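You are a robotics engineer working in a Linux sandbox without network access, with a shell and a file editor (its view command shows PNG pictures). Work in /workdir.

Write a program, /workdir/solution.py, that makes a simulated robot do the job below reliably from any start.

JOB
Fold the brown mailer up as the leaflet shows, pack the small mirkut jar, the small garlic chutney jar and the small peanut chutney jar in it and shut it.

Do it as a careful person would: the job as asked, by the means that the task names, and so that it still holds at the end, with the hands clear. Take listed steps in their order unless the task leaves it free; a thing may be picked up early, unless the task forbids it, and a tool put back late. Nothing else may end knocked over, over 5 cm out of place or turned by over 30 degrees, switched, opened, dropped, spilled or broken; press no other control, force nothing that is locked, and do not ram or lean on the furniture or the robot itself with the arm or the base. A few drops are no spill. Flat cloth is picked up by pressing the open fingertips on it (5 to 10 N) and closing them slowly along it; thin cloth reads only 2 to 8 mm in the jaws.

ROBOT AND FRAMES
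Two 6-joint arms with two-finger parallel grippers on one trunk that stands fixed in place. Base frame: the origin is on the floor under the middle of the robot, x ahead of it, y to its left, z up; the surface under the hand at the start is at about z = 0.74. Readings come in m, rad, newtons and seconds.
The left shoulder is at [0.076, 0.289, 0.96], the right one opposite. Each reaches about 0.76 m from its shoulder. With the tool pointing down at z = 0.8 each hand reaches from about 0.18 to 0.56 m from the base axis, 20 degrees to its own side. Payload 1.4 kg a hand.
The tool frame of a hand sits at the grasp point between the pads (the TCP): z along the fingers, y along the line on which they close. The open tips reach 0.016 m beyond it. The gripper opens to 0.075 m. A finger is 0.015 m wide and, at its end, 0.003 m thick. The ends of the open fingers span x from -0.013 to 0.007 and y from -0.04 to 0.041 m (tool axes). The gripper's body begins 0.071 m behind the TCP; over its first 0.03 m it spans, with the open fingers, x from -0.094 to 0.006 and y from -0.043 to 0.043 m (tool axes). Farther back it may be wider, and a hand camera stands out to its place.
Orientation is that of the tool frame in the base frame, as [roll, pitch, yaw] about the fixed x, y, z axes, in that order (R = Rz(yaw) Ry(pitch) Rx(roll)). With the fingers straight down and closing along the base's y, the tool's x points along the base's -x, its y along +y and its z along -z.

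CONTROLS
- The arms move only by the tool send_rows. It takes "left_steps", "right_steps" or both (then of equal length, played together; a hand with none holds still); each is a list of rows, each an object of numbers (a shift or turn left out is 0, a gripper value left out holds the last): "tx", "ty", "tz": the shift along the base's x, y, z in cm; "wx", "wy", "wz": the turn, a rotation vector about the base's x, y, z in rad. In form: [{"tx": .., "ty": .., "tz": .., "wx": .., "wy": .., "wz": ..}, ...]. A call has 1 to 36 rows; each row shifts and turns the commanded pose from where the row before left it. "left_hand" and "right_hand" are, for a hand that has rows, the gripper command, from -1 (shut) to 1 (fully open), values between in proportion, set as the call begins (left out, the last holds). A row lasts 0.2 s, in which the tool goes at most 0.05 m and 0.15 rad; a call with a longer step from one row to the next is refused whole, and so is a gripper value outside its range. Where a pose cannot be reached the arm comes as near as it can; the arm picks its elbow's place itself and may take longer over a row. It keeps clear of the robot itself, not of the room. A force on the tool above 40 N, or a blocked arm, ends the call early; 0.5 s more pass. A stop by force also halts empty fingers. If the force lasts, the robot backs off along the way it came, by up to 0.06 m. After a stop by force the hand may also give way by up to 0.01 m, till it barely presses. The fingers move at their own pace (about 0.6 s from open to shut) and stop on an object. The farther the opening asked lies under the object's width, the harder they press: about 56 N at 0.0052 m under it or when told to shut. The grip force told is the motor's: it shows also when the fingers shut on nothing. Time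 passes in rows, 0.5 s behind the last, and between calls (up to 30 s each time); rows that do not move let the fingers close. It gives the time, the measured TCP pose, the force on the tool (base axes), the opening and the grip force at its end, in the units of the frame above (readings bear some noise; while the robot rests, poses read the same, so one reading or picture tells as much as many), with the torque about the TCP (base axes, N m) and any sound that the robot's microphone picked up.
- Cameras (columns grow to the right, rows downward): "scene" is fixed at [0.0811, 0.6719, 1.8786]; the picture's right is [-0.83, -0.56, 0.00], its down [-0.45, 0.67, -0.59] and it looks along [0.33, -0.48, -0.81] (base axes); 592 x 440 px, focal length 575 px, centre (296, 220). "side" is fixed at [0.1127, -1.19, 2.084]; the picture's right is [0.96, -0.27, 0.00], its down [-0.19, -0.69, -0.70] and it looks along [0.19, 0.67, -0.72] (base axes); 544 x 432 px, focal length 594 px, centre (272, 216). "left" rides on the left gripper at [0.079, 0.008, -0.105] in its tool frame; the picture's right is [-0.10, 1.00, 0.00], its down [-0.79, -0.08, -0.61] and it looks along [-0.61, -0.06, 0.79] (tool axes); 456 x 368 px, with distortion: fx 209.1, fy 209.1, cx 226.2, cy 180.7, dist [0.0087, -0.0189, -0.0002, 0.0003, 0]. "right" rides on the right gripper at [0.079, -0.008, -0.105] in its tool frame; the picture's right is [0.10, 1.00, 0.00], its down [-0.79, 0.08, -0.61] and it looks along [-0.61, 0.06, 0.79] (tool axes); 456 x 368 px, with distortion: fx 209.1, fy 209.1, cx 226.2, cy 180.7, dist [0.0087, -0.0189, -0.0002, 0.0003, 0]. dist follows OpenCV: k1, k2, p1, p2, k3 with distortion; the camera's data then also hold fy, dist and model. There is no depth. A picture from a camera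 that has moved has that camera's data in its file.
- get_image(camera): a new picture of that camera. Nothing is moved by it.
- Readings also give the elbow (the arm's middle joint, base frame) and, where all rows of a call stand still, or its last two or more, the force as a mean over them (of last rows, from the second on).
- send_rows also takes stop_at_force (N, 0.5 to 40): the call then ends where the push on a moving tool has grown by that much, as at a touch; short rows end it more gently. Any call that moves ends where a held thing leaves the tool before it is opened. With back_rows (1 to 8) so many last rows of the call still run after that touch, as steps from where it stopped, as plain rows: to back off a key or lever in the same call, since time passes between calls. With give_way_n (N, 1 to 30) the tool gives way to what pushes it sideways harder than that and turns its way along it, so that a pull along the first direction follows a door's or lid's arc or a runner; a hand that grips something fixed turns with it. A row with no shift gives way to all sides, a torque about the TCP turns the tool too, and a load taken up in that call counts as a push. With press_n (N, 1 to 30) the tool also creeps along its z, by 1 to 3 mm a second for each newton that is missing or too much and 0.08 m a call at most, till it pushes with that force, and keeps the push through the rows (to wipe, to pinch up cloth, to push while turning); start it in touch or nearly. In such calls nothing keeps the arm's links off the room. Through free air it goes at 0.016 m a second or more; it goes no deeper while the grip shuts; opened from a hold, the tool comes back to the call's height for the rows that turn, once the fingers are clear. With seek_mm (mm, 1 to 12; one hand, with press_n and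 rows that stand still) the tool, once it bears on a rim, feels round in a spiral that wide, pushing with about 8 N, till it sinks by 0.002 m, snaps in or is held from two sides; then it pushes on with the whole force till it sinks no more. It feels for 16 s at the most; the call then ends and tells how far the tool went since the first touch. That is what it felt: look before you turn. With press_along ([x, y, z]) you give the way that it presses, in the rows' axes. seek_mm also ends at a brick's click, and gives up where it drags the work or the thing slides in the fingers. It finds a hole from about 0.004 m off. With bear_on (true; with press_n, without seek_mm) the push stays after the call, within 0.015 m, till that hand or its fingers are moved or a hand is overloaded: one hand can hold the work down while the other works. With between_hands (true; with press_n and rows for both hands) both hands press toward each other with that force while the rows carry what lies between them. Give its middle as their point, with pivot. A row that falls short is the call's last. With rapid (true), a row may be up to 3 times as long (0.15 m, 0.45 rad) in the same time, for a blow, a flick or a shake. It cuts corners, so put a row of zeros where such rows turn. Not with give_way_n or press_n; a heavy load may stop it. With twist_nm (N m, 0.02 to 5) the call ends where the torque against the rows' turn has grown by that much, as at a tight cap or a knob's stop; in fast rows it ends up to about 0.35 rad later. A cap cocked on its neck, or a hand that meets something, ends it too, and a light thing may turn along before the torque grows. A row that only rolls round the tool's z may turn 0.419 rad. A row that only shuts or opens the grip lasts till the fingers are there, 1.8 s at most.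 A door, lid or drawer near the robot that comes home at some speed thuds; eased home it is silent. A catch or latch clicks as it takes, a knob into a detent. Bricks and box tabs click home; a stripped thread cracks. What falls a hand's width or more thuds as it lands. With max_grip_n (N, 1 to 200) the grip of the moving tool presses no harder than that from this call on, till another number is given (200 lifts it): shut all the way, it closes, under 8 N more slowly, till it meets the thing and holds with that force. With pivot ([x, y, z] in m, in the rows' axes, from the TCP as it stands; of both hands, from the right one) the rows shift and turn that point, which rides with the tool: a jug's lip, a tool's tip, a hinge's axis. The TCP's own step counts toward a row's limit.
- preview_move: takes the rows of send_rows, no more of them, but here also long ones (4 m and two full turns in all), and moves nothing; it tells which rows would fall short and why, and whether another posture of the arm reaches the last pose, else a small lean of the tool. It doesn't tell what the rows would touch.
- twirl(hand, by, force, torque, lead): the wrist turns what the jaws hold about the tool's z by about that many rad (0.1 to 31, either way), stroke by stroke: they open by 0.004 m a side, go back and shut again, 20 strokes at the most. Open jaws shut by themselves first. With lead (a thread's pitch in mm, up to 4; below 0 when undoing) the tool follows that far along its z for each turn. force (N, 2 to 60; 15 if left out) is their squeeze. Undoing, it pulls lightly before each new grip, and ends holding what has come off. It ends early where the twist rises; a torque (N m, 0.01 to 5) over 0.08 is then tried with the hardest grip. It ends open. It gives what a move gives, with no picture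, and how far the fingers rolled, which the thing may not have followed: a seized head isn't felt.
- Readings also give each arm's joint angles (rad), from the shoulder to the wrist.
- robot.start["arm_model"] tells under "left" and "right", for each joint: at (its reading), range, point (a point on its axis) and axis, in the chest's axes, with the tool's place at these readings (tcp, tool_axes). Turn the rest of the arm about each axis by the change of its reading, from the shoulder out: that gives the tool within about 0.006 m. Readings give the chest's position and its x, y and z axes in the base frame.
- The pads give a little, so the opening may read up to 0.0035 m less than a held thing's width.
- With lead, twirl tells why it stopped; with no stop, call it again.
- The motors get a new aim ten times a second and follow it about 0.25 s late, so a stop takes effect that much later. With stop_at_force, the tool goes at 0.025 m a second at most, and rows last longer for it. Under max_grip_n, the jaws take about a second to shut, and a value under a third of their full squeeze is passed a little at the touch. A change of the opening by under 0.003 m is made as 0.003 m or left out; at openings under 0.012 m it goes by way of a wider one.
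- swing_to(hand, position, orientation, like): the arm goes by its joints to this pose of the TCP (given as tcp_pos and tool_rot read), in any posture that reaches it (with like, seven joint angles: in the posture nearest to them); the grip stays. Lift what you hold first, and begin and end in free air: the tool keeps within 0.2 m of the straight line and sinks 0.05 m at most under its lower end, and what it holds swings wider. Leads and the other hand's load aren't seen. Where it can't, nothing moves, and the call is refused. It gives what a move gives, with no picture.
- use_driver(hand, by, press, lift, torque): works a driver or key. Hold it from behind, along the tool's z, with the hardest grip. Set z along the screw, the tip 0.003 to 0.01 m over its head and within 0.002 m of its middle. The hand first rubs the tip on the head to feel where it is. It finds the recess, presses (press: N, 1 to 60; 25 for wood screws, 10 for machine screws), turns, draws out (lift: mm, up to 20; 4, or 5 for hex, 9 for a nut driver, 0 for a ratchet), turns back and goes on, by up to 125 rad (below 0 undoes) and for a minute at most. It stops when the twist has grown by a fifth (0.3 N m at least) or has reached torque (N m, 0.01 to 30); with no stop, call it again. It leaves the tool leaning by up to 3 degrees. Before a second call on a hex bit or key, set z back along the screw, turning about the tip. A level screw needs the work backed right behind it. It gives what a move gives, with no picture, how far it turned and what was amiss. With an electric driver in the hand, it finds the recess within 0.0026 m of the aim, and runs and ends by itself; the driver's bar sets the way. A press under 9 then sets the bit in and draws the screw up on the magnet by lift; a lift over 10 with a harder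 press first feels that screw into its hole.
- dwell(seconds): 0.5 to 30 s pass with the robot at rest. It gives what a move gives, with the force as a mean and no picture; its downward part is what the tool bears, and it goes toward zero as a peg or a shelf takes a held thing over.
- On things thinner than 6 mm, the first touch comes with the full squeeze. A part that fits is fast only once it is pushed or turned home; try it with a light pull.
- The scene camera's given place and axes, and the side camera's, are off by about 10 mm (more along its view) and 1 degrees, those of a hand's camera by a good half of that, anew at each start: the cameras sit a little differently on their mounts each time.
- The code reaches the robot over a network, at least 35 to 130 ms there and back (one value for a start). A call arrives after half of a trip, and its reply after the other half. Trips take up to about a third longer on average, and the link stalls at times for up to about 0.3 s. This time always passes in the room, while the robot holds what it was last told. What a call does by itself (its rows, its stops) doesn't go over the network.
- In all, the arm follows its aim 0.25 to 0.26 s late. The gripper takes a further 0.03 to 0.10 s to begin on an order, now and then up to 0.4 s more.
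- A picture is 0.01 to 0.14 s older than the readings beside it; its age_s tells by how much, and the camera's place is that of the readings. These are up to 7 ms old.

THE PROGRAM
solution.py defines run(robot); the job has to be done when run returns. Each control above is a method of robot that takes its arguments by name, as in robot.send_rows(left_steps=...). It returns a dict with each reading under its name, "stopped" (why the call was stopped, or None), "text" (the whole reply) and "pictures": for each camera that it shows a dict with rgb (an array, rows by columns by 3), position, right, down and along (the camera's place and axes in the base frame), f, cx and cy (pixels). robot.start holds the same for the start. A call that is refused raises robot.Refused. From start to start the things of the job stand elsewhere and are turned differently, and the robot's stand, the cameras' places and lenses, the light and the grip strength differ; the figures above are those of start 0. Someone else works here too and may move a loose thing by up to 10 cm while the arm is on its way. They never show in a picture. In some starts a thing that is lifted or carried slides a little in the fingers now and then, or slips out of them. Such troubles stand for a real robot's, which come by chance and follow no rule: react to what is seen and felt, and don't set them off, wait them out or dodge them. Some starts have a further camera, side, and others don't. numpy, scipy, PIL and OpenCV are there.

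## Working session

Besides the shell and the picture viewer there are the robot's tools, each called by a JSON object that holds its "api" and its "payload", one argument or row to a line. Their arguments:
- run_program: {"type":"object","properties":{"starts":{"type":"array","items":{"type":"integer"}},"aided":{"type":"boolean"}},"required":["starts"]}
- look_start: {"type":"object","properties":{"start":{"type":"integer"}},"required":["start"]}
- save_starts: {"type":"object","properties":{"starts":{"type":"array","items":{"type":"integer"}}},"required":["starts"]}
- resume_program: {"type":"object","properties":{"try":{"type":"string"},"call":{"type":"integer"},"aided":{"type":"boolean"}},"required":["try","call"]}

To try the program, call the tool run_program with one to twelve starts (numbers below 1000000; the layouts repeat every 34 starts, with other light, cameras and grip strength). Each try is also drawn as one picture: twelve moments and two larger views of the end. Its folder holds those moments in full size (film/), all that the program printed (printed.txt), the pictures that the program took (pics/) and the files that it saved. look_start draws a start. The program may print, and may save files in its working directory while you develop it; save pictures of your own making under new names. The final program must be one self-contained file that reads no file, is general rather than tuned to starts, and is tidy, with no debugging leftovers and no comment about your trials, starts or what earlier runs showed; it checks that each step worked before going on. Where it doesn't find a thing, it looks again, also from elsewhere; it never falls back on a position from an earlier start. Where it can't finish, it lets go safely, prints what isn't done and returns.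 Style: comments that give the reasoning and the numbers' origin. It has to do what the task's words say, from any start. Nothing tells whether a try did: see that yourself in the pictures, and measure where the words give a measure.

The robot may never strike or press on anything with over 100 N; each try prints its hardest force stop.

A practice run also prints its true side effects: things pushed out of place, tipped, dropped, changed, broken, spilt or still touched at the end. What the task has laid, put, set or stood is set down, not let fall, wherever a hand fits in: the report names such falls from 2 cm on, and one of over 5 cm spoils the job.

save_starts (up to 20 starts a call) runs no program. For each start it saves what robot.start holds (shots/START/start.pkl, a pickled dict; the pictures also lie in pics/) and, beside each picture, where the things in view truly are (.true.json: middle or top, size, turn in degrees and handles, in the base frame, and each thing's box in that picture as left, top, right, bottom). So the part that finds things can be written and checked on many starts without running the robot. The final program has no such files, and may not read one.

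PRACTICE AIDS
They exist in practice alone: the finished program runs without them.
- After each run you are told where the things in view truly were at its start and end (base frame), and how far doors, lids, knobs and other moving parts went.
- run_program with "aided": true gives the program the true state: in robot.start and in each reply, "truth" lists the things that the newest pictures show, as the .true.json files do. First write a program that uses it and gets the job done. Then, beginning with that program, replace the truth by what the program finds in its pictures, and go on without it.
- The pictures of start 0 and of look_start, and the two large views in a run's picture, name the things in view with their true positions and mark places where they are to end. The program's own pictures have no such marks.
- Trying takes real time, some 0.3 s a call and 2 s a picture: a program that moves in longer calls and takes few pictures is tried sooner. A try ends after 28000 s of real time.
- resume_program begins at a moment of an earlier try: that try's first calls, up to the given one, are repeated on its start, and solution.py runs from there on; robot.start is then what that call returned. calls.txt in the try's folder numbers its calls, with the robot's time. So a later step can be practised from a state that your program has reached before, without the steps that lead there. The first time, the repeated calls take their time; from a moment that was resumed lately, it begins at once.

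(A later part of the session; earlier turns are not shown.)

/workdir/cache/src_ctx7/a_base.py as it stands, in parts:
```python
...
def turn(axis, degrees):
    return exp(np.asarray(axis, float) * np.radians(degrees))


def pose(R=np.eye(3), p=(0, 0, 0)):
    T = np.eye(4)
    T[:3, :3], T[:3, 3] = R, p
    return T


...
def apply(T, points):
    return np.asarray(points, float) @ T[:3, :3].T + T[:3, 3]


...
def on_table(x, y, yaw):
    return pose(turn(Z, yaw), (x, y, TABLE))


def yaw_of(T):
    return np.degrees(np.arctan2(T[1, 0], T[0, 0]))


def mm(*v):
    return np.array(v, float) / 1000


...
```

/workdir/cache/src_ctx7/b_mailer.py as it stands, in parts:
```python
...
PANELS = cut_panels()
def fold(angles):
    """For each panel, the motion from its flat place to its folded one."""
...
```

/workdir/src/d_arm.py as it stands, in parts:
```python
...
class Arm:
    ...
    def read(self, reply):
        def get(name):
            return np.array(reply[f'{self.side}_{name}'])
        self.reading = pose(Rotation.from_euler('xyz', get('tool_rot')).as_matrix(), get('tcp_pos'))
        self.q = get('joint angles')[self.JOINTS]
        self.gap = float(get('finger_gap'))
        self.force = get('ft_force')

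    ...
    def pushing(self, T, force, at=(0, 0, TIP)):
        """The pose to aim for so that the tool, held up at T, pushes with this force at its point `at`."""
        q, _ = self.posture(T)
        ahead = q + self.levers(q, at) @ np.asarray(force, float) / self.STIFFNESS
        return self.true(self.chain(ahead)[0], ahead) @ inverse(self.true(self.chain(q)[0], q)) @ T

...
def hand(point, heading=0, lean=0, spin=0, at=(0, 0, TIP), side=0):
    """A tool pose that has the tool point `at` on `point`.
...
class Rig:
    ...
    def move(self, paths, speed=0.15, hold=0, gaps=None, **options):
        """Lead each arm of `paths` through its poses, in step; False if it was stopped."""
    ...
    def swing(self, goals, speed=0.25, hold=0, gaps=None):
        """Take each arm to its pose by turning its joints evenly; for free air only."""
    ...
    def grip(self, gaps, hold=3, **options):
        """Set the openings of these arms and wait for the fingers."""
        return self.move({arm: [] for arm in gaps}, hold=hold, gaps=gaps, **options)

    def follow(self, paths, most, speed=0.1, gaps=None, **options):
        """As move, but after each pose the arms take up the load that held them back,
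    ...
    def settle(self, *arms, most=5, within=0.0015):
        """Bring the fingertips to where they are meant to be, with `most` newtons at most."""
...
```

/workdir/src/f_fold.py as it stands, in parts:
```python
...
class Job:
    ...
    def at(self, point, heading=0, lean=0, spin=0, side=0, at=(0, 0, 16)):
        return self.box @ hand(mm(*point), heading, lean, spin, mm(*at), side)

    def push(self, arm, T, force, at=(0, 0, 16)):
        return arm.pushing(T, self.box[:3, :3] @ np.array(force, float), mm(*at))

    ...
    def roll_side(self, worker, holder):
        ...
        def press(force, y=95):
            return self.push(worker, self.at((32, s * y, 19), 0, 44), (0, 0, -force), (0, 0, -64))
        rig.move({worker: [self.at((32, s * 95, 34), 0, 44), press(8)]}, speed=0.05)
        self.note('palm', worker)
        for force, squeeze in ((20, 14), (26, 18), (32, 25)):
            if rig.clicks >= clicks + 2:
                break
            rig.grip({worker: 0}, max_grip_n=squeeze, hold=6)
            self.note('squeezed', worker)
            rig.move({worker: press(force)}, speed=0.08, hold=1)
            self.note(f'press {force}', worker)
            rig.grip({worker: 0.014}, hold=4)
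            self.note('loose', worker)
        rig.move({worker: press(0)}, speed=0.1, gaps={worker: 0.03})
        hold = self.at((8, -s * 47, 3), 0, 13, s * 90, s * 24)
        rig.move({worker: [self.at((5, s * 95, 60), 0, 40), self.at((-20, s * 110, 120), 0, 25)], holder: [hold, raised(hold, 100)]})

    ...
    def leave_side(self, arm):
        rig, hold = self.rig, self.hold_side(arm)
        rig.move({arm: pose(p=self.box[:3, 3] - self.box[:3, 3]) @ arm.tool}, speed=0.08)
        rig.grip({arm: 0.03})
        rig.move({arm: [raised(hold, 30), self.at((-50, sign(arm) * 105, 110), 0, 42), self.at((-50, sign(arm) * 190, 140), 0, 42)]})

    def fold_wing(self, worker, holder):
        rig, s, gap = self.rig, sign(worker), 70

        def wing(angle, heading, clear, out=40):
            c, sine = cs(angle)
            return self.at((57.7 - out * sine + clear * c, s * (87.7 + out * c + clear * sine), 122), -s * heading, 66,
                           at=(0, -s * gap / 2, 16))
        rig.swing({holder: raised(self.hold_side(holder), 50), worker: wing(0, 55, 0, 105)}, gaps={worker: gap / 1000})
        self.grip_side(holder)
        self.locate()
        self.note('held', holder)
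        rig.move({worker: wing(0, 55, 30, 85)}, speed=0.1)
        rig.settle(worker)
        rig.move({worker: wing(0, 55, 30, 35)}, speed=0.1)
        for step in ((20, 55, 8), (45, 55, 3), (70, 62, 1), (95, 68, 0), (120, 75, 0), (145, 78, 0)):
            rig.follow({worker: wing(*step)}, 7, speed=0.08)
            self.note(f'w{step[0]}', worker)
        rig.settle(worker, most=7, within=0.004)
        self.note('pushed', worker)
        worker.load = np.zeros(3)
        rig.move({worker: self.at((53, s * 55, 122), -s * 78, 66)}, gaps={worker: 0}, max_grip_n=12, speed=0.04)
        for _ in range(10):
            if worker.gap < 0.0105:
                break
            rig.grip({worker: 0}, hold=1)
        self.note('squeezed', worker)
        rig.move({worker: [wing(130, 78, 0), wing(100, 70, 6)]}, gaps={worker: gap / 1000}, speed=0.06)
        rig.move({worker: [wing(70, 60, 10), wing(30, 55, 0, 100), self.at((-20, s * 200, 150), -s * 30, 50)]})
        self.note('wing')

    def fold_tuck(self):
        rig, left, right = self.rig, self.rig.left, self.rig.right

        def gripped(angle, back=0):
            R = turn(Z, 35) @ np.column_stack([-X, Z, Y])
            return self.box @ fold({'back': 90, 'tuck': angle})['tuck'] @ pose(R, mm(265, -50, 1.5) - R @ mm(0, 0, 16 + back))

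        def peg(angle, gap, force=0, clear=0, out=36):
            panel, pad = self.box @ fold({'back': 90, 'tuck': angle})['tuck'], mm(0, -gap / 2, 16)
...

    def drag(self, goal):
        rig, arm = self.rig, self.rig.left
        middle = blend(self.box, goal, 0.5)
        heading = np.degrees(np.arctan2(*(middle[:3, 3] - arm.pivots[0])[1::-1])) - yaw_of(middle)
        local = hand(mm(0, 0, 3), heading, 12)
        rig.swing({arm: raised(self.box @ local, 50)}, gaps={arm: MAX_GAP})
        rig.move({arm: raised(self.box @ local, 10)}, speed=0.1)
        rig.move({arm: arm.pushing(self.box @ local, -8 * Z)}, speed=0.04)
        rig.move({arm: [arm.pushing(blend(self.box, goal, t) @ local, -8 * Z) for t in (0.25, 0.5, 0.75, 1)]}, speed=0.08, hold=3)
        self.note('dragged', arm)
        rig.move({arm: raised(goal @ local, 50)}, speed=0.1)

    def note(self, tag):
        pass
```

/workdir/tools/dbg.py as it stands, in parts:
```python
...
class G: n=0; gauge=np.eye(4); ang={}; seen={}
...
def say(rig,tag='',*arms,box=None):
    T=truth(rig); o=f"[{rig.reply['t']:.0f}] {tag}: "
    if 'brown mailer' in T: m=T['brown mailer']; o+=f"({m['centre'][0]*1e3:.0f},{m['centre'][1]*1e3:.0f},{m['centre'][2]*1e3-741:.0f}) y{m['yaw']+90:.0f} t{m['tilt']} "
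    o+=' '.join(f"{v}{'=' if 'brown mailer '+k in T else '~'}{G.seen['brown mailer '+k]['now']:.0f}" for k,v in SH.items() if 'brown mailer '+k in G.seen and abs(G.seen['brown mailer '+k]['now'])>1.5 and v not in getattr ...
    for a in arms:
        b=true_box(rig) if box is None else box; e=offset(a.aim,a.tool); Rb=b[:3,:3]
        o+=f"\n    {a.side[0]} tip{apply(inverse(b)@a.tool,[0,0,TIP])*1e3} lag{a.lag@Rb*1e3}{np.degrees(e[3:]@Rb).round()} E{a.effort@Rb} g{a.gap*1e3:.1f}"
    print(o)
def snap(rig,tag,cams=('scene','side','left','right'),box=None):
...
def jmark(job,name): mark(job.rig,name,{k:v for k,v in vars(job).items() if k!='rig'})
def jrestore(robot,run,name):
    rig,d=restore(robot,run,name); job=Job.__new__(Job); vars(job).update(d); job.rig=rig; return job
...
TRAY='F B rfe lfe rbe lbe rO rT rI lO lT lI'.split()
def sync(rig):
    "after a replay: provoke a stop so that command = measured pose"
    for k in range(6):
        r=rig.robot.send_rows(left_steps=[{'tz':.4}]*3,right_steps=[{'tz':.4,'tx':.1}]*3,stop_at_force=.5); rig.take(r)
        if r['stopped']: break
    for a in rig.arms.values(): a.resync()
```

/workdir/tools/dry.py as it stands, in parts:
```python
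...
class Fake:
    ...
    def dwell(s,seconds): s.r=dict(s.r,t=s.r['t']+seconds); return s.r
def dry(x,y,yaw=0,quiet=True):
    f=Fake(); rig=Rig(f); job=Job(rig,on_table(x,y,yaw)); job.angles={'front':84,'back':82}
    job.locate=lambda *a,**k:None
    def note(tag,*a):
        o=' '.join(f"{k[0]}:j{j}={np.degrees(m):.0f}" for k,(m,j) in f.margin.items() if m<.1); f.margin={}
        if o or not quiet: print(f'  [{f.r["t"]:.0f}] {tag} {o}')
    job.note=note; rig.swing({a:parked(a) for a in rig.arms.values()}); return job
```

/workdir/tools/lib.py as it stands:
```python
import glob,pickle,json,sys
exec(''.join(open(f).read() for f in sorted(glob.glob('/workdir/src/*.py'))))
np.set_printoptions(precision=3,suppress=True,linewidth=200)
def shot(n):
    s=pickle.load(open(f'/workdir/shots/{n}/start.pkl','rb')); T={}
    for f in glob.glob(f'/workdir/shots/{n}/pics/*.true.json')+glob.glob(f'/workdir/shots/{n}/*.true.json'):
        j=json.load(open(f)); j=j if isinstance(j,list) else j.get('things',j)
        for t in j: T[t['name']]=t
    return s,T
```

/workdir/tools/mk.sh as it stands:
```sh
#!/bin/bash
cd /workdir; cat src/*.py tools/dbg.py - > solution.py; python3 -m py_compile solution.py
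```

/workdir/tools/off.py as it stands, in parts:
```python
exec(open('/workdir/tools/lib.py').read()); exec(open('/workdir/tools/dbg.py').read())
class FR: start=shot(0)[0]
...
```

{"api": "resume_program", "payload": {
  "try": "065_start0",
  "call": 157,
  "aided": true
}}

```text
start 0: the program ran to its end; ended at 511 s after 80 calls; force stops 0; side effects: none; picture: runs/067_start0/film.png
truly, at the start (base frame, m): brown mailer middle [0.384, 0.118, 0.741], turned -84.0 degrees; small mirkut jar middle [0.551, -0.104, 0.766], turned -152.0 degrees; brown mailer inside top [0.388, 0.118, 0.743], turned -84.0 degrees; small garlic chutney jar middle [0.563, -0.185, 0.766], turned -152.0 degrees; small peanut chutney jar middle [0.575, -0.266, 0.766], turned -152.0 degrees; brown mailer front wall middle [0.295, 0.108, 0.741], turned to 0.0 degrees (shut 90.0, open 0.0); brown mailer right front ear middle [0.309, -0.011, 0.741], turned to -0.0 degrees (shut 90.0, open 0.0); brown mailer right outer wall middle [0.398, -0.014, 0.741], turned to -0.0 degrees (shut 90.0, open 0.0); brown mailer left front ear middle [0.283, 0.228, 0.741], turned to -0.0 degrees (shut 90.0, open 0.0); brown mailer right wall top middle [0.402, -0.05, 0.741], turned to 0.0 degrees (shut 90.0, open 0.0); brown mailer back wall middle [0.474, 0.127, 0.741], turned to -0.0 degrees (shut 90.0, open 0.0); brown mailer left outer wall middle [0.37, 0.249, 0.741], turned to -0.0 degrees (shut 90.0, open 0.0); brown mailer right back ear middle [0.485, 0.008, 0.741], turned to 0.0 degrees (shut 90.0, open 0.0); rice tin middle [0.365, -0.585, 0.762], turned -90.0 degrees; brown mailer right inner wall middle [0.406, -0.086, 0.741], turned to 0.0 degrees (shut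 90.0, open 0.0); brown mailer left wall top middle [0.366, 0.286, 0.741], turned to 0.0 degrees (shut 90.0, open 0.0)
truly, at the end (base frame, m): brown mailer middle [0.442, 0.133, 0.741], turned -87.0 degrees; small garlic chutney jar middle [0.563, -0.185, 0.766], turned -152.0 degrees; small peanut chutney jar middle [0.575, -0.266, 0.766], turned -152.0 degrees; brown mailer right front ear middle [0.415, 0.036, 0.774], turned to 89.5 degrees (shut 90.0, open 0.0); brown mailer tuck flap middle [0.392, 0.13, 0.822], turned to 105.3 degrees (shut 90.0, open 0.0); brown mailer right outer wall middle [0.447, 0.035, 0.775], turned to 89.7 degrees (shut 90.0, open 0.0); brown mailer right lid wing middle [0.441, 0.045, 0.807], turned to 89.1 degrees (shut 90.0, open 0.0); brown mailer right wall top middle [0.447, 0.038, 0.809], turned to 80.4 degrees (shut 90.0, open 0.0); brown mailer lid middle [0.447, 0.133, 0.83], turned to 65.5 degrees (shut 90.0, open 0.0); brown mailer front wall middle [0.385, 0.13, 0.775], turned to 89.5 degrees (shut 90.0, open 0.0); brown mailer left lid wing middle [0.432, 0.22, 0.807], turned to 89.9 degrees (shut 90.0, open 0.0); brown mailer left wall top middle [0.437, 0.228, 0.808], turned to 92.6 degrees (shut 90.0, open 0.0); brown mailer left outer wall middle [0.437, 0.231, 0.775], turned to 89.6 degrees (shut 90.0, open 0.0); brown mailer back wall middle [0.498, 0.136, 0.775], turned to 91.1 degrees (shut 90.0, open 0.0); jar tray middle [0.563, -0.185, 0.747], turned -82.0 degrees
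truly, parts that move: brown mailer front wall turns from 90 (shut) to 0 (open) degrees: 0 at the start, 0 to 90.3 on the way, 89.5 at the end; brown mailer right front ear turns from 90 (shut) to 0 (open) degrees: -0 at the start, -0 to 89.5 on the way, 89.5 at the end; brown mailer right outer wall turns from 90 (shut) to 0 (open) degrees: -0 at the start, -0 to 90.4 on the way, 89.7 at the end; brown mailer left front ear turns from 90 (shut) to 0 (open) degrees: -0 at the start, -0 to 90 on the way, 89.5 at the end; brown mailer right wall top turns from 90 (shut) to 0 (open) degrees: 0 at the start, 0 to 81.5 on the way, 80.4 at the end; brown mailer back wall turns from 90 (shut) to 0 (open) degrees: -0 at the start, -0 to 91.1 on the way, 91.1 at the end; brown mailer left outer wall turns from 90 (shut) to 0 (open) degrees: -0 at the start, -0 to 90.4 on the way, 89.6 at the end; brown mailer right back ear turns from 90 (shut) to 0 (open) degrees: 0 at the start, 0 to 0 on the way, 0 at the end
76.  123.1] lag[ 1.6  0.8 -1.1][1. 1. 1.] E[ 2.4 -3.  -1.3] g69.9
[460] w145: (446,134,2) y0 t1 F=90 L=-4 rW=89 lW=137 T=96
    l tip[ 67.9  63.3 123.5] lag[ 1.  -1.1 -1.5][0. 1. 1.] E[ 2.9 -4.  -2. ] g69.9
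[460] pushed: (446,134,2) y0 t1 F=90 L=-4 rW=89 lW=137 T=96
    l tip[ 67.9  63.3 123.5] lag[ 1.  -1.1 -1.5][0. 1. 1.] E[ 2.9 -4.  -2. ] g69.9
[464] squeezed: (446,134,2) y0 t1 F=90 rW=89 lW=172 T=94
    l tip[ 53.8  62.4 119.5] lag[-0.8 -7.4  2.5][-1.  2. -0.] E[ 0.3 -1.7 -0.1] g9.6
[468] wing: (446,134,1) y0 t0 F=90 rW=89 lW=90 T=93
== wings call 215
[487] ready: (445,134,0) y1 t0 F=90 rW=89 lW=90 T=93
    l tip[ 26.   10.3 156.2] lag[ 0.6  1.7 -4.2][1. 1. 1.] E[ 0.8 -1.5 -1.8] g74.7
    r tip[-67.1   3.4  31.2] lag[ 2.9 -0.6 -0.4][-0. -1. -0.] E[ 1.6  2.1 -1.7] g0.0
[490] lowered: (431,134,0) y1 t0 F=90 L=14 rW=89 lW=90 T=110
    l tip[-10.6  11.5 136.7] lag[-44.4   6.7 -17.9][ 3. 12.  2.] E[-4.7 -0.1 -1.8] g61.2
    r tip[-76.6   8.8  28.2] lag[12.4 -5.9  2.6][-0. -2. -3.] E[ 2.4  0.8 -1.1] g0.0
[492] pinched: (430,134,1) y1 t0 F=90 L=10 rW=89 lW=90 T=118
    l tip[ -4.1  11.5 136.7] lag[-42.8   6.6 -19.1][ 3. 12.  2.] E[-4.4 -0.3 -2.3] g56.4
[494] lid 52: (430,134,0) y1 t0 F=90 L=20 rW=89 lW=90 T=119
    l tip[-15.6  11.8 127.2] lag[-58.1   8.5 -29.8][ 3. 15.  2.] E[-6.4  0.6 -1.7] g56.1
   extra {'stopped in row 3 (left hand)': 'the held thing left the tool; the commanded pose is now the measured one'}
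   STOP stopped in row 3 (left hand): the held thing left the tool; the commanded pose is now the measured one
[498] lid 60: (431,136,0) y3 t0 F=90 L=79 rW=89 lW=90 T=103
    l tip[-69.   14.1  88. ] lag[-9.5  2.3 -6.1][1. 2. 0.] E[-0.7  0.1 -1. ] g29.4
[500] lid 69: (432,136,0) y3 t0 F=90 L=88 rW=89 lW=90 T=103
    l tip[-73.6  15.6  71.1] lag[-11.5   6.5 -10.9][2. 3. 0.] E[-0.6  0.7 -1.7] g29.4
[502] in: (435,136,0) y3 t0 F=90 L=92 rW=89 lW=90 T=103
    l tip[-84.5  20.7  66.1] lag[-5.4  3.5 -4.6][1. 2. 1.] E[-0.3  0.4 -0.9] g54.6
[503] pressed 7: (435,136,0) y3 t0 F=90 L=92 rW=89 lW=90 T=103
    l tip[-83.8  18.5  68. ] lag[  1.3   5.5 -20. ][ 2.  0. -1.] E[ 1.9 -0.8 -9.2] g54.0
[505] pressed 13: (435,136,0) y3 t0 F=90 L=92 rW=89 lW=90 T=103
    l tip[-84.2  19.4  67.7] lag[-21.5  15.1 -33.7][ 4.  5. -0.] E[  0.4  -0.2 -13. ] g54.3
[507] pressed 20: (435,136,0) y3 t0 F=90 L=92 rW=89 lW=90 T=103
    l tip[-88.1  22.8  62.8] lag[-45.4  24.2 -42. ][ 6. 10.  0.] E[ -1.9   0.8 -14.8] g54.3
[511] released: (442,133,0) y3 t0 F=90 L=66 rW=89 lW=90 T=105
```

```bash
cd /workdir; head -50 runs/067_start0/printed.txt; python3 tools/sheet.py 067 scene,side,left,right all 4 450
```

```text
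   extra {'stopped in row 2 (left hand)': "the force on the tool changed by as much as was asked; the commanded pose now lies on the row's line, as far along as the tool got"}
   STOP stopped in row 2 (left hand): the force on the tool changed by as much as was asked; the commanded pose now lies on the row's line, as far along as the tool got
[413] held: (447,132,0) y0 t0 F=90 T=104
    l tip[-24.7  98.2  51.9] lag[-81.8  14.8 -62.5][ 4. 19. -1.] E[-9.2  0.5 -2.2] g9.0
[418] w20: (447,132,1) y0 t0 F=90 rW=8 T~104
    r tip[  85.5 -154.6  117.7] lag[-5.3  6.5  4.3][0. 0. 1.] E[-1.9  1.1  1.2] g69.3
[419] w45: (447,132,2) y0 t1 F=90 rW=29 T~104
    r tip[  63.1 -145.5  118.3] lag[-2.9  7.3  3.7][ 0. -0.  1.] E[-0.7  3.5  0.3] g69.3
[420] w70: (447,132,3) y0 t1 F=90 rW=59 T~104
    r tip[  50.6 -121.4  121.5] lag[0.7 2.6 0.5][-0. -1.  1.] E[ 0.8  4.5 -1. ] g69.3
[421] w95: (447,132,3) y0 t1 F=90 rW=98 T~104
    r tip[ 46.7 -93.6 125.9] lag[ 3.6 -3.7 -3.9][-1. -0. -1.] E[ 1.8  3.3 -1.9] g69.3
[422] w120: (447,132,1) y0 t0 F=90 rW=122 T=104
    r tip[ 52.9 -73.7 121.5] lag[ 4.  -3.1  0.5][-1. -1. -1.] E[ 1.5  2.  -0.8] g69.6
[423] w145: (448,133,3) y1 t1 F=90 L=-4 rW=134 T=104
    r tip[ 65.7 -63.  121.4] lag[3.2 0.8 0.6][-0. -0. -0.] E[ 2.7  4.1 -1.7] g69.6
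[423] pushed: (448,133,3) y1 t1 F=90 L=-4 rW=134 T=104
    r tip[ 65.7 -63.  121.4] lag[3.2 0.8 0.6][-0. -0. -0.] E[ 2.7  4.1 -1.7] g69.6
[428] squeezed: (448,133,3) y0 t1 F=90 rW=172 T=100
    r tip[ 55.5 -61.3 115.6] lag[-2.5  6.3  6.4][ 1. -0.  0.] E[-0.3  0.9  0.5] g10.2
[432] wing: (448,133,0) y0 t0 F=90 rW=89 T=96
[448] held: (446,134,0) y0 t0 F=90 rW=89 T=96
    r tip[-25.1 -95.6  48. ] lag[-49.6 -48.1 -65.2][-11.  13.   2.] E[-4.7 -2.7 -6.9] g9.0
[454] w20: (446,134,1) y0 t0 F=90 L=5 rW=89 lW=15 T~96
    l tip[ 84.3 150.9 122. ] lag[-4.1 -2.8 -0. ][-1.  1. -0.] E[-1.1 -1.2  0. ] g69.9
[455] w45: (446,134,1) y0 t0 F=90 L~5 rW=89 lW=37 T~96
    l tip[ 60.6 140.6 121. ] lag[-0.4 -2.4  1. ][-0.  1. -0.] E[-0.1 -1.9 -0.2] g69.9
[456] w70: (445,134,2) y0 t1 F=90 L~5 rW=89 lW=48 T~96
    l tip[ 55.  128.2 123.6] lag[-3.6 -9.4 -1.6][-1.  1. -1.] E[ 0.8 -5.5 -1.7] g69.9
[457] w95: (446,134,1) y0 t0 F=90 rW=89 lW=102 T~96
    l tip[ 41.6  92.6 118. ] lag[8.7 4.7 4. ][ 1. -1.  1.] E[ 2.7 -2.2 -0.2] g69.9
[458] w120: (446,134,1) y0 t0 F=90 L=-2 rW=89 lW=121 T=96
    l tip[ 55.2  76.  123.1] lag[ 1.6  0.8 -1.1][1. 1. 1.] E[ 2.4 -3.  -1.3] g69.9
[460] w145: (446,134,2) y0 t1 F=90 L=-4 rW=89 lW=137 T=96
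    l tip[ 67.9  63.3 123.5] lag[ 1.  -1.1 -1.5][0. 1. 1.] E[ 2.9 -4.  -2. ] g69.9
[460] pushed: (446,134,2) y0 t1 F=90 L=-4 rW=89 lW=137 T=96
    l tip[ 67.9  63.3 123.5] lag[ 1.  -1.1 -1.5][0. 1. 1.] E[ 2.9 -4.  -2. ] g69.9
[464] squeezed: (446,134,2) y0 t1 F=90 rW=89 lW=172 T=94
    l tip[ 53.8  62.4 119.5] lag[-0.8 -7.4  2.5][-1.  2. -0.] E[ 0.3 -1.7 -0.1] g9.6
[468] wing: (446,134,1) y0 t0 F=90 rW=89 lW=90 T=93
== wings call 215
[487] ready: (445,134,0) y1 t0 F=90 rW=89 lW=90 T=93
    l tip[ 26.   10.3 156.2] lag[ 0.6  1.7 -4.2][1. 1. 1.] E[ 0.8 -1.5 -1.8] g74.7
    r tip[-67.1   3.4  31.2] lag[ 2.9 -0.6 -0.4][-0. -1. -0.] E[ 1.6  2.1 -1.7] g0.0
[490] lowered: (431,134,0) y1 t0 F=90 L=14 rW=89 lW=90 T=110
    l tip[-10.6  11.5 136.7] lag[-44.4   6.7 -17.9][ 3. 12.  2.] E[-4.7 -0.1 -1.8] g61.2
    r tip[-76.6   8.8  28.2] lag[12.4 -5.9  2.6][-0. -2. -3.] E[ 2.4  0.8 -1.1] g0.0
[492] pinched: (430,134,1) y1 t0 F=90 L=10 rW=89 lW=90 T=118
    l tip[ -4.1  11.5 136.7] lag[-42.8   6.6 -19.1][ 3. 12.  2.] E[-4.4 -0.3 -2.3] g56.4
[494] lid 52: (430,134,0) y1 t0 F=90 L=20 rW=89 lW=90 T=119
```

View /workdir/v/s.png

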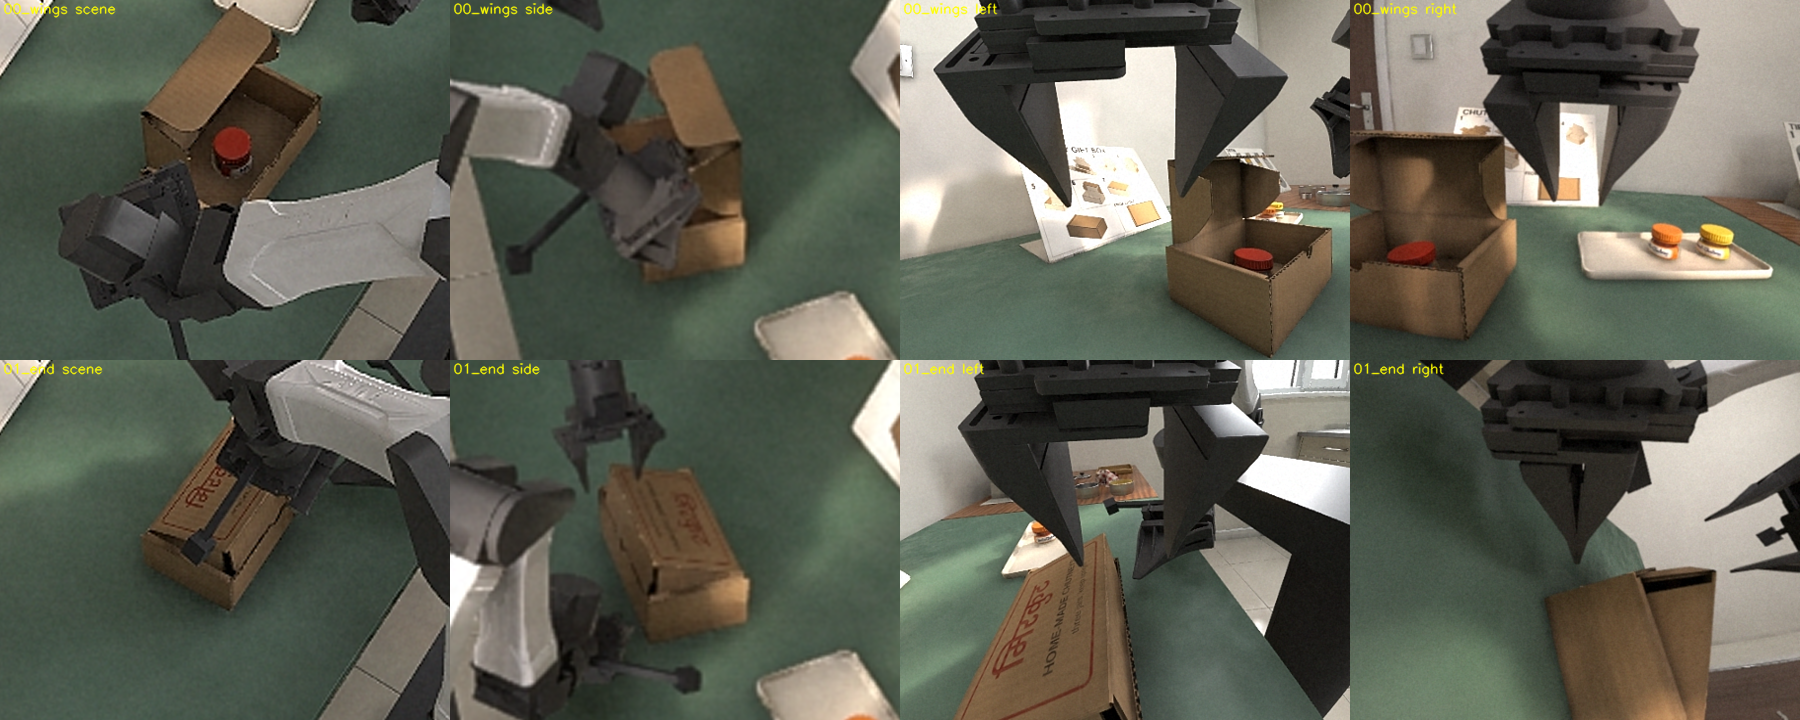

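```bash
cd /workdir; python3 - <<'E'
s=open('src/f_fold.py').read()
a=s.index("    def fold_tuck(self):"); b=s.index("    def drag(self")
s=s[:a]+'''    def on_tuck(self, lid, tuck, gap, y, side, clear=0, out=34):
        """The left hand astride the lid's ridge, its near fingertip on the tuck."""
        panel = self.box @ fold({'back': 90, 'lid': lid, 'tuck': tuck})['tuck']
        return hand(apply(panel, mm(234 + out, y, -clear)), yaw_of(self.box), max(0, lid - 40), -90, mm(0, -gap / 2, 16), side)

    def fold_tuck(self):
        rig, left, right = self.rig, self.rig.left, self.rig.right

        def gripped(angle, lid=6, back=0):
            R = turn(Z, 35) @ np.column_stack([-X, Z, Y])
            panel = self.box @ fold({'back': 90, 'lid': lid, 'tuck': angle})['tuck']
            return panel @ pose(R, mm(265, -50, 1.5) - R @ mm(0, 0, 16 + back))

        def peg(angle, lid=3, clear=0):
            return self.on_tuck(lid, angle, 62, 42, -32, clear, 38)
        aside = self.at((20, 130, 215), 0, 8, -90, -40)
        rig.swing({right: gripped(0, 0, 60), left: aside}, gaps={right: 0.04, left: 0.062})
        rig.settle(right, left)
        rig.move({right: gripped(0, 0)}, speed=0.08)
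        rig.grip({right: 0}, max_grip_n=45, hold=5)
        self.note('tuck gripped', right)
        rig.move({right: [self.push(right, gripped(a, lid), (0, 0, -3)) for a, lid in ((5, 3), (30, 6), (55, 6), (80, 6))]}, speed=0.08)
        self.note('twisted', right)
        rig.move({left: peg(80, 6, 25)}, speed=0.12)
        rig.move({left: self.push(left, peg(80, 6), (0, 0, -4))}, speed=0.05)
        self.note('taken', left, right)
        rig.grip({right: 0.025}, hold=1)
        rig.move({right: [gripped(80, 6, 20), gripped(74, 6, 80)]}, speed=0.1)
        self.note('handed over', left)
        left.load = -5 * Z
        for angle in (90, 105, 120, 133):
            rig.follow({left: peg(angle)}, 10, speed=0.08)
            self.note(f'peg {angle}', left)
        rig.settle(left, most=10, within=0.003)
        rig.dwell(3)
        self.note('pushed', left)
        left.load = np.zeros(3)
        rig.move({left: [peg(110), peg(85, 0), peg(70, 0, 15), aside]}, speed=0.08)
        self.note('tuck')

    def shut(self):
        rig, left, right = self.rig, self.rig.left, self.rig.right
        begin, bent = self.angles['lid'], self.angles['tuck']

        def front(x, z=30, y=0):
            return self.at((x, y, z), 65, 62, 82, at=(6, 0, 16))

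        def vee(lid, gap, tuck=113, clear=0):
            return self.on_tuck(lid, tuck, gap, 12, -42, clear)

        def top(angle, lean, force=0, clear=0, side=-42):
            panel, pad = self.box @ fold({'back': 90, 'lid': angle})['lid'], mm(0, 29, 16)
            T = hand(apply(panel, mm(205, 12, -clear)), yaw_of(self.box), lean, -90, pad, side)
            return left.pushing(T, -force * Z, pad)
        rig.swing({right: front(-80, 70, -100), left: self.at((-20, 200, 170), -30, 50)}, gaps={right: 0, left: 0.058})
        rig.move({right: [front(-75, 40, -40), front(-70)], left: [self.at((20, 170, 215), -10, 15, -70, -35), vee(begin, 58, bent, 25)]})
        rig.settle(right, left)
        rig.move({right: front(-59), left: vee(begin, 58, bent)}, speed=0.06)
        self.note('ready', left, right)
        for tuck in (100, 113):
            rig.follow({left: vee(begin + 3, 58, tuck)}, 7, speed=0.06)
            self.note(f'tuck {tuck}', left)
        rig.move({left: vee(begin + 5, 37)}, gaps={left: 0.02}, max_grip_n=8, speed=0.025, hold=3)
        self.note('pinched', left)
        for lid in (12, 20, 28, 36, 44, 52, 60, 68):
            if lid > begin + 5:
                rig.follow({left: vee(lid, 1000 * left.gap), right: front(-59)}, 9, speed=0.06)
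                self.note(f'lid {lid}', left, right)
        left.load, right.load = np.zeros(3), np.zeros(3)
        rig.move({left: top(72, 20, 3), right: front(-75, 40, -100)}, gaps={left: 0.058}, speed=0.08)
        self.note('in', left)
        rig.move({left: [top(82, 10, 5, side=-30), top(90, 5, 9, side=-25)]}, speed=0.06, hold=10)
        self.note('pressed', left)
        rig.move({left: [top(90, 5, side=-25), top(90, 5, 0, 80, -25)]}, speed=0.08, hold=5)
        self.note('released')

'''+s[b:]
s=s.replace("""        self.note('squeezed', worker)
        rig.move({worker: [wing(130""","""        rig.dwell(1.5)
        self.note('squeezed', worker)
        rig.move({worker: [wing(130""")
s=s.replace("            self.note(f'w{step[0]}', worker)\n","")
open('src/f_fold.py','w').write(s)
E
cat > /tmp/d.py <<'E'
exec(open('/workdir/tools/dry.py').read())
for x,y in ((.41,.12),(.44,.13)):
    print(x,y); job=dry(x,y); job.angles.update(lid=0,tuck=80); job.fold_tuck(); job.shut()
E
python3 /tmp/d.py
tools/mk.sh <<'E'
def run(robot):
    job=jrestore(robot,'065','packed'); rig=job.rig; L,R=rig.left,rig.right; G.hide=TRAY
    sync(rig)
    job.locate(); job.fold_tuck(); snap(rig,'tuck'); jmark(job,'tuck')
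    job.locate(); job.fold_wing(R,L); job.leave_side(L)
    job.locate(); job.fold_wing(L,R); job.leave_side(R); snap(rig,'wings'); jmark(job,'wings')
    job.locate(); job.shut(); rig.dwell(20); say(rig,'end'); snap(rig,'end')
E
sed -n 1,3p runs/065_start0/calls.txt; sed -n 1,3p runs/067_start0/calls.txt
```

```text
0.41 0.12
  [17] handed over r:j4=2
0.44 0.13
1 3.9 s send_rows
2 5.1 s send_rows
3 6.1 s send_rows
1 3.9 s send_rows
2 5.1 s send_rows
3 6.1 s send_rows
```

{"api": "resume_program", "payload": {
  "try": "065_start0",
  "call": 142,
  "aided": true
}}

```text
start 0: the program ran to its end; ended at 539 s after 116 calls; force stops 0; side effects: none; picture: runs/068_start0/film.png
truly, at the start (base frame, m): brown mailer middle [0.384, 0.118, 0.741], turned -84.0 degrees; small mirkut jar middle [0.551, -0.104, 0.766], turned -152.0 degrees; brown mailer inside top [0.388, 0.118, 0.743], turned -84.0 degrees; small garlic chutney jar middle [0.563, -0.185, 0.766], turned -152.0 degrees; small peanut chutney jar middle [0.575, -0.266, 0.766], turned -152.0 degrees; brown mailer front wall middle [0.295, 0.108, 0.741], turned to 0.0 degrees (shut 90.0, open 0.0); brown mailer right front ear middle [0.309, -0.011, 0.741], turned to -0.0 degrees (shut 90.0, open 0.0); brown mailer right outer wall middle [0.398, -0.014, 0.741], turned to -0.0 degrees (shut 90.0, open 0.0); brown mailer left front ear middle [0.283, 0.228, 0.741], turned to -0.0 degrees (shut 90.0, open 0.0); brown mailer right wall top middle [0.402, -0.05, 0.741], turned to 0.0 degrees (shut 90.0, open 0.0); brown mailer back wall middle [0.474, 0.127, 0.741], turned to -0.0 degrees (shut 90.0, open 0.0); brown mailer left outer wall middle [0.37, 0.249, 0.741], turned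 to -0.0 degrees (shut 90.0, open 0.0); brown mailer right back ear middle [0.485, 0.008, 0.741], turned to 0.0 degrees (shut 90.0, open 0.0); rice tin middle [0.365, -0.585, 0.762], turned -90.0 degrees; brown mailer right inner wall middle [0.406, -0.086, 0.741], turned to 0.0 degrees (shut 90.0, open 0.0); brown mailer left wall top middle [0.366, 0.286, 0.741], turned to 0.0 degrees (shut 90.0, open 0.0)
truly, at the end (base frame, m): brown mailer middle [0.455, 0.137, 0.741], turned -91.0 degrees; small garlic chutney jar middle [0.563, -0.185, 0.766], turned -152.0 degrees; small peanut chutney jar middle [0.575, -0.266, 0.766], turned -152.0 degrees; brown mailer right outer wall middle [0.454, 0.038, 0.775], turned to 89.7 degrees (shut 90.0, open 0.0); brown mailer right inner wall middle [0.454, 0.045, 0.777], turned to 99.1 degrees (shut 90.0, open 0.0); brown mailer right wall top middle [0.454, 0.042, 0.809], turned to 80.2 degrees (shut 90.0, open 0.0); brown mailer lid middle [0.456, 0.137, 0.806], turned to 91.4 degrees (shut 90.0, open 0.0); brown mailer front wall middle [0.398, 0.137, 0.775], turned to 89.3 degrees (shut 90.0, open 0.0); brown mailer tuck flap middle [0.401, 0.137, 0.774], turned to 88.2 degrees (shut 90.0, open 0.0); brown mailer left wall top middle [0.456, 0.232, 0.808], turned to 92.4 degrees (shut 90.0, open 0.0); brown mailer left lid wing middle [0.458, 0.218, 0.782], turned to 102.8 degrees (shut 90.0, open 0.0); brown mailer left inner wall middle [0.456, 0.228, 0.775], turned to 87.0 degrees (shut 90.0, open 0.0); brown mailer left outer wall middle [0.457, 0.235, 0.775], turned to 89.6 degrees (shut 90.0, open 0.0); brown mailer back wall middle [0.511, 0.136, 0.775], turned to 91.0 degrees (shut 90.0, open 0.0); jar tray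 middle [0.563, -0.185, 0.747], turned -82.0 degrees
truly, parts that move: brown mailer front wall turns from 90 (shut) to 0 (open) degrees: 0 at the start, 0 to 89.5 on the way, 89.3 at the end; brown mailer right front ear turns from 90 (shut) to 0 (open) degrees: -0 at the start, -0 to 90 on the way, 89.5 at the end; brown mailer right outer wall turns from 90 (shut) to 0 (open) degrees: -0 at the start, -0 to 90.4 on the way, 89.7 at the end; brown mailer left front ear turns from 90 (shut) to 0 (open) degrees: -0 at the start, -0 to 90 on the way, 89.5 at the end; brown mailer right wall top turns from 90 (shut) to 0 (open) degrees: 0 at the start, 0 to 81.4 on the way, 80.2 at the end; brown mailer back wall turns from 90 (shut) to 0 (open) degrees: -0 at the start, -0 to 91 on the way, 91 at the end; brown mailer left outer wall turns from 90 (shut) to 0 (open) degrees: -0 at the start, -0 to 90.4 on the way, 89.6 at the end; brown mailer right back ear turns from 90 (shut) to 0 (open) degrees: 0 at the start, 0 to 90 on the way, 89.5 at the end
160.9] lag[6.5 3.5 2.8][ 1. -2.  0.] E[ 1.2 -0.2 -2.1] g33.9
[499] lid 12: (450,135,0) y0 t0 L=13 rW=103 lW=103 T=115
    l tip[ 24.    7.2 161. ] lag[-2.3  4.8 -2.6][2. 0. 1.] E[-0.1  0.7 -3.2] g31.5
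    r tip[-65.5   4.5  32.9] lag[ 1.3 -1.6 -2.1][-0. -0.  0.] E[ 2.   1.9 -2. ] g0.0
[500] lid 20: (450,135,0) y0 t0 L=16 rW=103 lW=103 T=115
    l tip[ 19.1   7.9 158.4] lag[-10.5   4.1  -8.1][2. 3. 0.] E[-2.   0.9 -5.3] g31.2
    r tip[-64.    2.8  31.2] lag[-0.2  0.1 -0.5][-0. -0. -0.] E[ 1.7  1.9 -1.8] g0.0
[502] lid 28: (450,136,0) y0 t0 L=40 rW=103 lW=103 T=115
    l tip[ -8.2   9.9 138.2] lag[5.9 2.1 2.4][ 1. -2.  0.] E[ 0.3  1.5 -3. ] g24.3
    r tip[-63.6   2.1  30. ] lag[-0.6  0.7  0.7][-0. -0.  0.] E[ 1.2  1.7 -1.4] g0.0
[503] lid 36: (450,136,0) y0 t0 L=49 rW=103 lW=103 T=115
    l tip[-16.5  10.6 129.2] lag[1.4 1.4 0.4][ 1. -0.  0.] E[-0.1  1.6 -3.2] g23.7
    r tip[-63.8   2.2  30.1] lag[-0.4  0.6  0.6][-0. -0. -0.] E[ 1.2  1.7 -1.3] g0.0
[504] lid 44: (451,137,0) y0 t0 L=61 rW=103 lW=103 T=107
    l tip[-26.6  12.6 114.2] lag[ 3.5 -0.6  3.9][ 1. -1.  0.] E[ 0.1  1.7 -1.5] g23.4
    r tip[-63.7   3.3  31.1] lag[-0.6 -0.4 -0.4][-0. -0.  0.] E[ 0.8  1.2 -1.1] g0.0
   extra {'stopped in row 2 (left hand)': 'the held thing left the tool; the commanded pose is now the measured one'}
   STOP stopped in row 2 (left hand): the held thing left the tool; the commanded pose is now the measured one
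[506] lid 52: (454,138,0) y-1 t0 L=70 rW=103 lW=103 T=104
    l tip[-32.3  18.  101.4] lag[-4.4  5.1 -6.8][1. 1. 1.] E[-0.1  1.1 -2.7] g19.2
    r tip[-65.4   2.6  27.6] lag[ 0.8 -0.   0.5][ 0. -0. -0.] E[ 0.3  0.1 -0.1] g0.0
[508] lid 60: (454,138,0) y-1 t0 L=78 rW=103 lW=103 T=100
    l tip[-36.5  18.6  88.9] lag[ 0.7 -6.6  4.5][-1. -1. -1.] E[-0.5 -1.5  0.2] g19.2
    r tip[-63.9   2.   28.9] lag[-0.4  0.8  1.9][ 0. -0.  0.] E[-0.6 -0.6  0.8] g0.0
[509] lid 68: (456,136,0) y-1 t0 L=83 rW=103 lW=103 T=96
    l tip[-37.5  12.7  79.2] lag[-0.9 -0.7  1.1][ 0. -1. -0.] E[-1.4 -0.1  0.8] g19.2
    r tip[-64.9   3.1  28.7] lag[ 0.7 -0.3  2. ][ 0. -0. -0.] E[-0.9 -1.5  1.6] g0.0
[511] in: (456,136,0) y-1 t0 L=82 rW=103 lW=103 T=97
    l tip[-53.4  18.3  76.4] lag[-9.5 -0.3 -5.3][-0.  3.  0.] E[-0.9 -0.2 -0.5] g58.2
[514] pressed: (455,137,0) y-1 t0 L=91 rW=103 lW=103 T=88
    l tip[-59.4  19.2  66. ] lag[-28.8   7.4 -23.2][2. 7. 0.] E[-1.2 -0.4 -6.8] g58.2
[518] released: (455,137,0) y-1 t0 L=91 rW=103 lW=103 T=88
[538] end: (455,137,0) y-1 t0 L=91 rW=103 lW=103 T=88
```

```bash
cd /workdir; cat runs/068_start0/printed.txt | cut -c1-150 | head -64
```

```text
   extra {'stopped in row 2 (right hand)': "the force on the tool changed by as much as was asked; the commanded pose now lies on the row's line, as f
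   STOP stopped in row 2 (right hand): the force on the tool changed by as much as was asked; the commanded pose now lies on the row's line, as far al
[368] tuck gripped: (438,130,0) y1 t0 
    r tip[ 58.3 -52.4 211.5] lag[-1.8  2.4 -1.5][0. 1. 1.] E[ 0.3  0.6 -0.7] g2.1
[372] twisted: (446,135,1) y1 t0 L=8 T=77
    r tip[ 15.4 -51.4 182. ] lag[ -6.2  -3.8 -38.3][-4.  6. -0.] E[-0.9 -1.  -3.1] g2.1
[375] taken: (446,135,0) y1 t0 L=8 T=77
    l tip[ 37.1  42.2 185.6] lag[ -4.1   4.7 -17.4][2. 2. 0.] E[ 0.3 -0.5 -4.4] g62.1
    r tip[ 14.7 -51.  181.5] lag[ -5.4  -4.2 -37.8][-4.  6. -0.] E[-0.7 -0.9 -3.1] g2.1
[378] handed over: (447,134,0) y1 t0 L=9 T=77
    l tip[ 36.4  42.7 184.3] lag[ -3.3   4.2 -16.2][2. 2. 0.] E[ 0.3 -0.5 -4.2] g62.1
[378] peg 90: (447,134,0) y1 t0 L=11 T=92
    l tip[ 34.6  44.7 170.1] lag[ 9.1 -2.7  8.3][-0. -3. -0.] E[ 1.8 -0.2 -1.4] g62.1
[379] peg 105: (447,134,0) y1 t0 L=9 T=100
    l tip[ 40.3  43.4 167.1] lag[ 4.8 -1.4  1.4][-0. -1. -0.] E[ 2.  -0.6 -3. ] g62.1
[380] peg 120: (447,134,0) y1 t0 L=7 T=115
    l tip[ 47.4  43.2 159.9] lag[ 1.6 -1.2 -0.5][ 0. -0.  0.] E[ 1.9 -0.9 -3.6] g62.1
[381] peg 133: (447,134,0) y1 t0 L=4 T=128
    l tip[ 52.1  42.  150.6] lag[2.1 0.  2. ][ 0. -0.  0.] E[ 2.  -0.4 -2.5] g62.1
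[384] pushed: (447,134,0) y1 t0 L=4 T=128
    l tip[ 52.9  42.1 150. ] lag[ 1.3 -0.1  2.5][ 0. -0.  0.] E[ 1.9 -0.4 -2.3] g62.1
[388] tuck: (447,134,0) y1 t0 T=73
== tuck call 163
[398] held: (444,134,0) y1 t0 T~73
    l tip[-25.7  98.4  47.5] lag[-77.   15.1 -57.7][ 3. 18. -1.] E[-11.    0.8   0.4] g9.0
[408] pushed: (445,134,1) y1 t1 L=-3 rW=141 T=73
    r tip[ 65.9 -60.6 122.9] lag[ 3.1 -1.6 -0.9][-0.  1. -0.] E[ 2.6  2.5 -1.6] g70.5
[423] squeezed: (445,134,2) y1 t1 rW=172 T~73
    r tip[ 55.6 -58.4 118.4] lag[-2.6  3.4  3.6][0. 1. 0.] E[-0.5  0.3  0.5] g11.4
[427] wing: (445,134,0) y1 t0 rW=103 T~73
[444] held: (445,136,0) y0 t0 rW=103 T~67
    r tip[-25.9 -97.5  47.3] lag[-49.4 -47.2 -64.2][-10.  13.   2.] E[-4.6 -2.9 -7.1] g9.0
[456] pushed: (445,136,1) y0 t0 L=-3 rW=103 lW=142 T~67
    l tip[ 66.9  60.9 122.2] lag[ 2.1  1.3 -0.2][ 0. -0.  0.] E[ 1.4 -1.2 -0.3] g69.9
[471] squeezed: (445,135,1) y1 t0 rW=103 lW=172 T~67
    l tip[ 55.3  58.7 119.5] lag[-2.3 -3.7  2.5][-0.  1.  0.] E[-0.4 -0.5  0.5] g11.1
[476] wing: (445,135,0) y1 t0 rW=103 lW=103 T~67
== wings call 232
[494] ready: (445,136,0) y0 t0 L=2 rW~103 lW=103 T=69
    l tip[ 55.5  12.3 196.3] lag[-0.7 -0.3 -1.4][ 0. -0.  0.] E[-0.5 -0.3  0.3] g58.5
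    r tip[-65.8   4.7  32.8] lag[ 1.6 -1.8 -2. ][-0. -0.  0.] E[ 1.5  1.6 -1.5] g0.0
[495] tuck 100: (445,136,0) y0 t0 L=5 rW~103 lW=103 T=96
    l tip[ 46.1  12.4 179.1] lag[-0.4 -0.4 -6.7][ 1.  0. -0.] E[ 0.1 -1.2 -2.6] g58.5
[496] tuck 113: (445,136,0) y0 t0 L=3 rW=103 lW=103 T=106
    l tip[ 45.2  10.7 172.4] lag[ 2.8  1.3 -7.3][ 0. -0.  0.] E[ 1.2 -1.3 -4.7] g58.8
[498] pinched: (449,135,0) y0 t0 L=12 rW=103 lW=103 T=115
    l tip[ 27.6   8.5 160.9] lag[6.5 3.5 2.8][ 1. -2.  0.] E[ 1.2 -0.2 -2.1] g33.9
[499] lid 12: (450,135,0) y0 t0 L=13 rW=103 lW=103 T=115
    l tip[ 24.    7.2 161. ] lag[-2.3  4.8 -2.6][2. 0. 1.] E[-0.1  0.7 -3.2] g31.5
    r tip[-65.5   4.5  32.9] lag[ 1.3 -1.6 -2.1][-0. -0.  0.] E[ 2.   1.9 -2. ] g0.0
[500] lid 20: (450,135,0) y0 t0 L=16 rW=103 lW=103 T=115
    l tip[ 19.1   7.9 158.4] lag[-10.5   4.1  -8.1][2. 3. 0.] E[-2.   0.9 -5.3] g31.2
    r tip[-64.    2.8  31.2] lag[-0.2  0.1 -0.5][-0. -0. -0.] E[ 1.7  1.9 -1.8] g0.0
[502] lid 28: (450,136,0) y0 t0 L=40 rW=103 lW=103 T=115
    l tip[ -8.2   9.9 138.2] lag[5.9 2.1 2.4][ 1. -2.  0.] E[ 0.3  1.5 -3. ] g24.3
    r tip[-63.6   2.1  30. ] lag[-0.6  0.7  0.7][-0. -0.  0.] E[ 1.2  1.7 -1.4] g0.0
[503] lid 36: (450,136,0) y0 t0 L=49 rW=103 lW=103 T=115
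    l tip[-16.5  10.6 129.2] lag[1.4 1.4 0.4][ 1. -0.  0.] E[-0.1  1.6 -3.2] g23.7
    r tip[-63.8   2.2  30.1] lag[-0.4  0.6  0.6][-0. -0. -0.] E[ 1.2  1.7 -1.3] g0.0
[504] lid 44: (451,137,0) y0 t0 L=61 rW=103 lW=103 T=107
    l tip[-26.6  12.6 114.2] lag[ 3.5 -0.6  3.9][ 1. -1.  0.] E[ 0.1  1.7 -1.5] g23.4
    r tip[-63.7   3.3  31.1] lag[-0.6 -0.4 -0.4][-0. -0.  0.] E[ 0.8  1.2 -1.1] g0.0
   extra {'stopped in row 2 (left hand)': 'the held thing left the tool; the commanded pose is now the measured one'}
   STOP stopped in row 2 (left hand): the held thing left the tool; the commanded pose is now the measured one
```

```bash
cd /workdir
cat > /tmp/lay.py <<'E'
exec(open('/workdir/tools/lib.py').read())
tiles=[];names={}
for n in range(34):
    s,T=shot(n); im=np.full((300,250,3),255,np.uint8)
    px=lambda p:(int((0.75-p[1])*200-0+0),int((1.05-p[0])*250)) 
    im=np.full((250,290,3),255,np.uint8)
    def poly(P,c,t=1): cv2.polylines(im,[np.array([[(0.7-p[1])*200*16,(1.1-p[0])*200*16] for p in P],'i')],True,c,t,cv2.LINE_AA,4)
    m=T['brown mailer']; b=on_table(*m['centre'][:2],m['yaw']+90)
    for p in PANELS.values(): poly(apply(b,p.outline),(40,90,160))
    for p in PANELS.values(): poly(apply(on_table(.42,.13,0),p.outline),(200,200,200))
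    for k,t in T.items():
        if k.startswith('brown') or 'centre' not in t or 'size' not in t: continue
        names[k]=names.get(k,0)+1
        sz=t['size']; B=on_table(*t['centre'][:2],t.get('yaw',0))
        if len(sz)<2: continue
        poly(apply(B,[(a*sz[0]/2,c*sz[1]/2,0) for a,c in((1,1),(1,-1),(-1,-1),(-1,1))]),(0,0,255) if 'small' in k else (0,130,0) if 'tray' in k else (255,0,0))
    for y in(.3,-.3): cv2.circle(im,(int((.7-y)*200),int(1.04*200)),4,(0,0,0),-1)
    cv2.putText(im,str(n),(3,15),0,.5,(0,0,0)); cv2.rectangle(im,(0,0),(289,249),(0,0,0)); tiles.append(im[:220])
tiles+=[tiles[0]*0]*2
cv2.imwrite('/workdir/v/lay.png',np.vstack([np.hstack(tiles[i*6:i*6+6]) for i in range(6)])); print(names)
E
python3 /tmp/lay.py
```

```text
{'small mirkut jar': 34, 'small garlic chutney jar': 34, 'small peanut chutney jar': 34, 'rice tin': 20, 'top lunch tin': 14, 'jar tray': 10, 'mirkut pot': 1}
```

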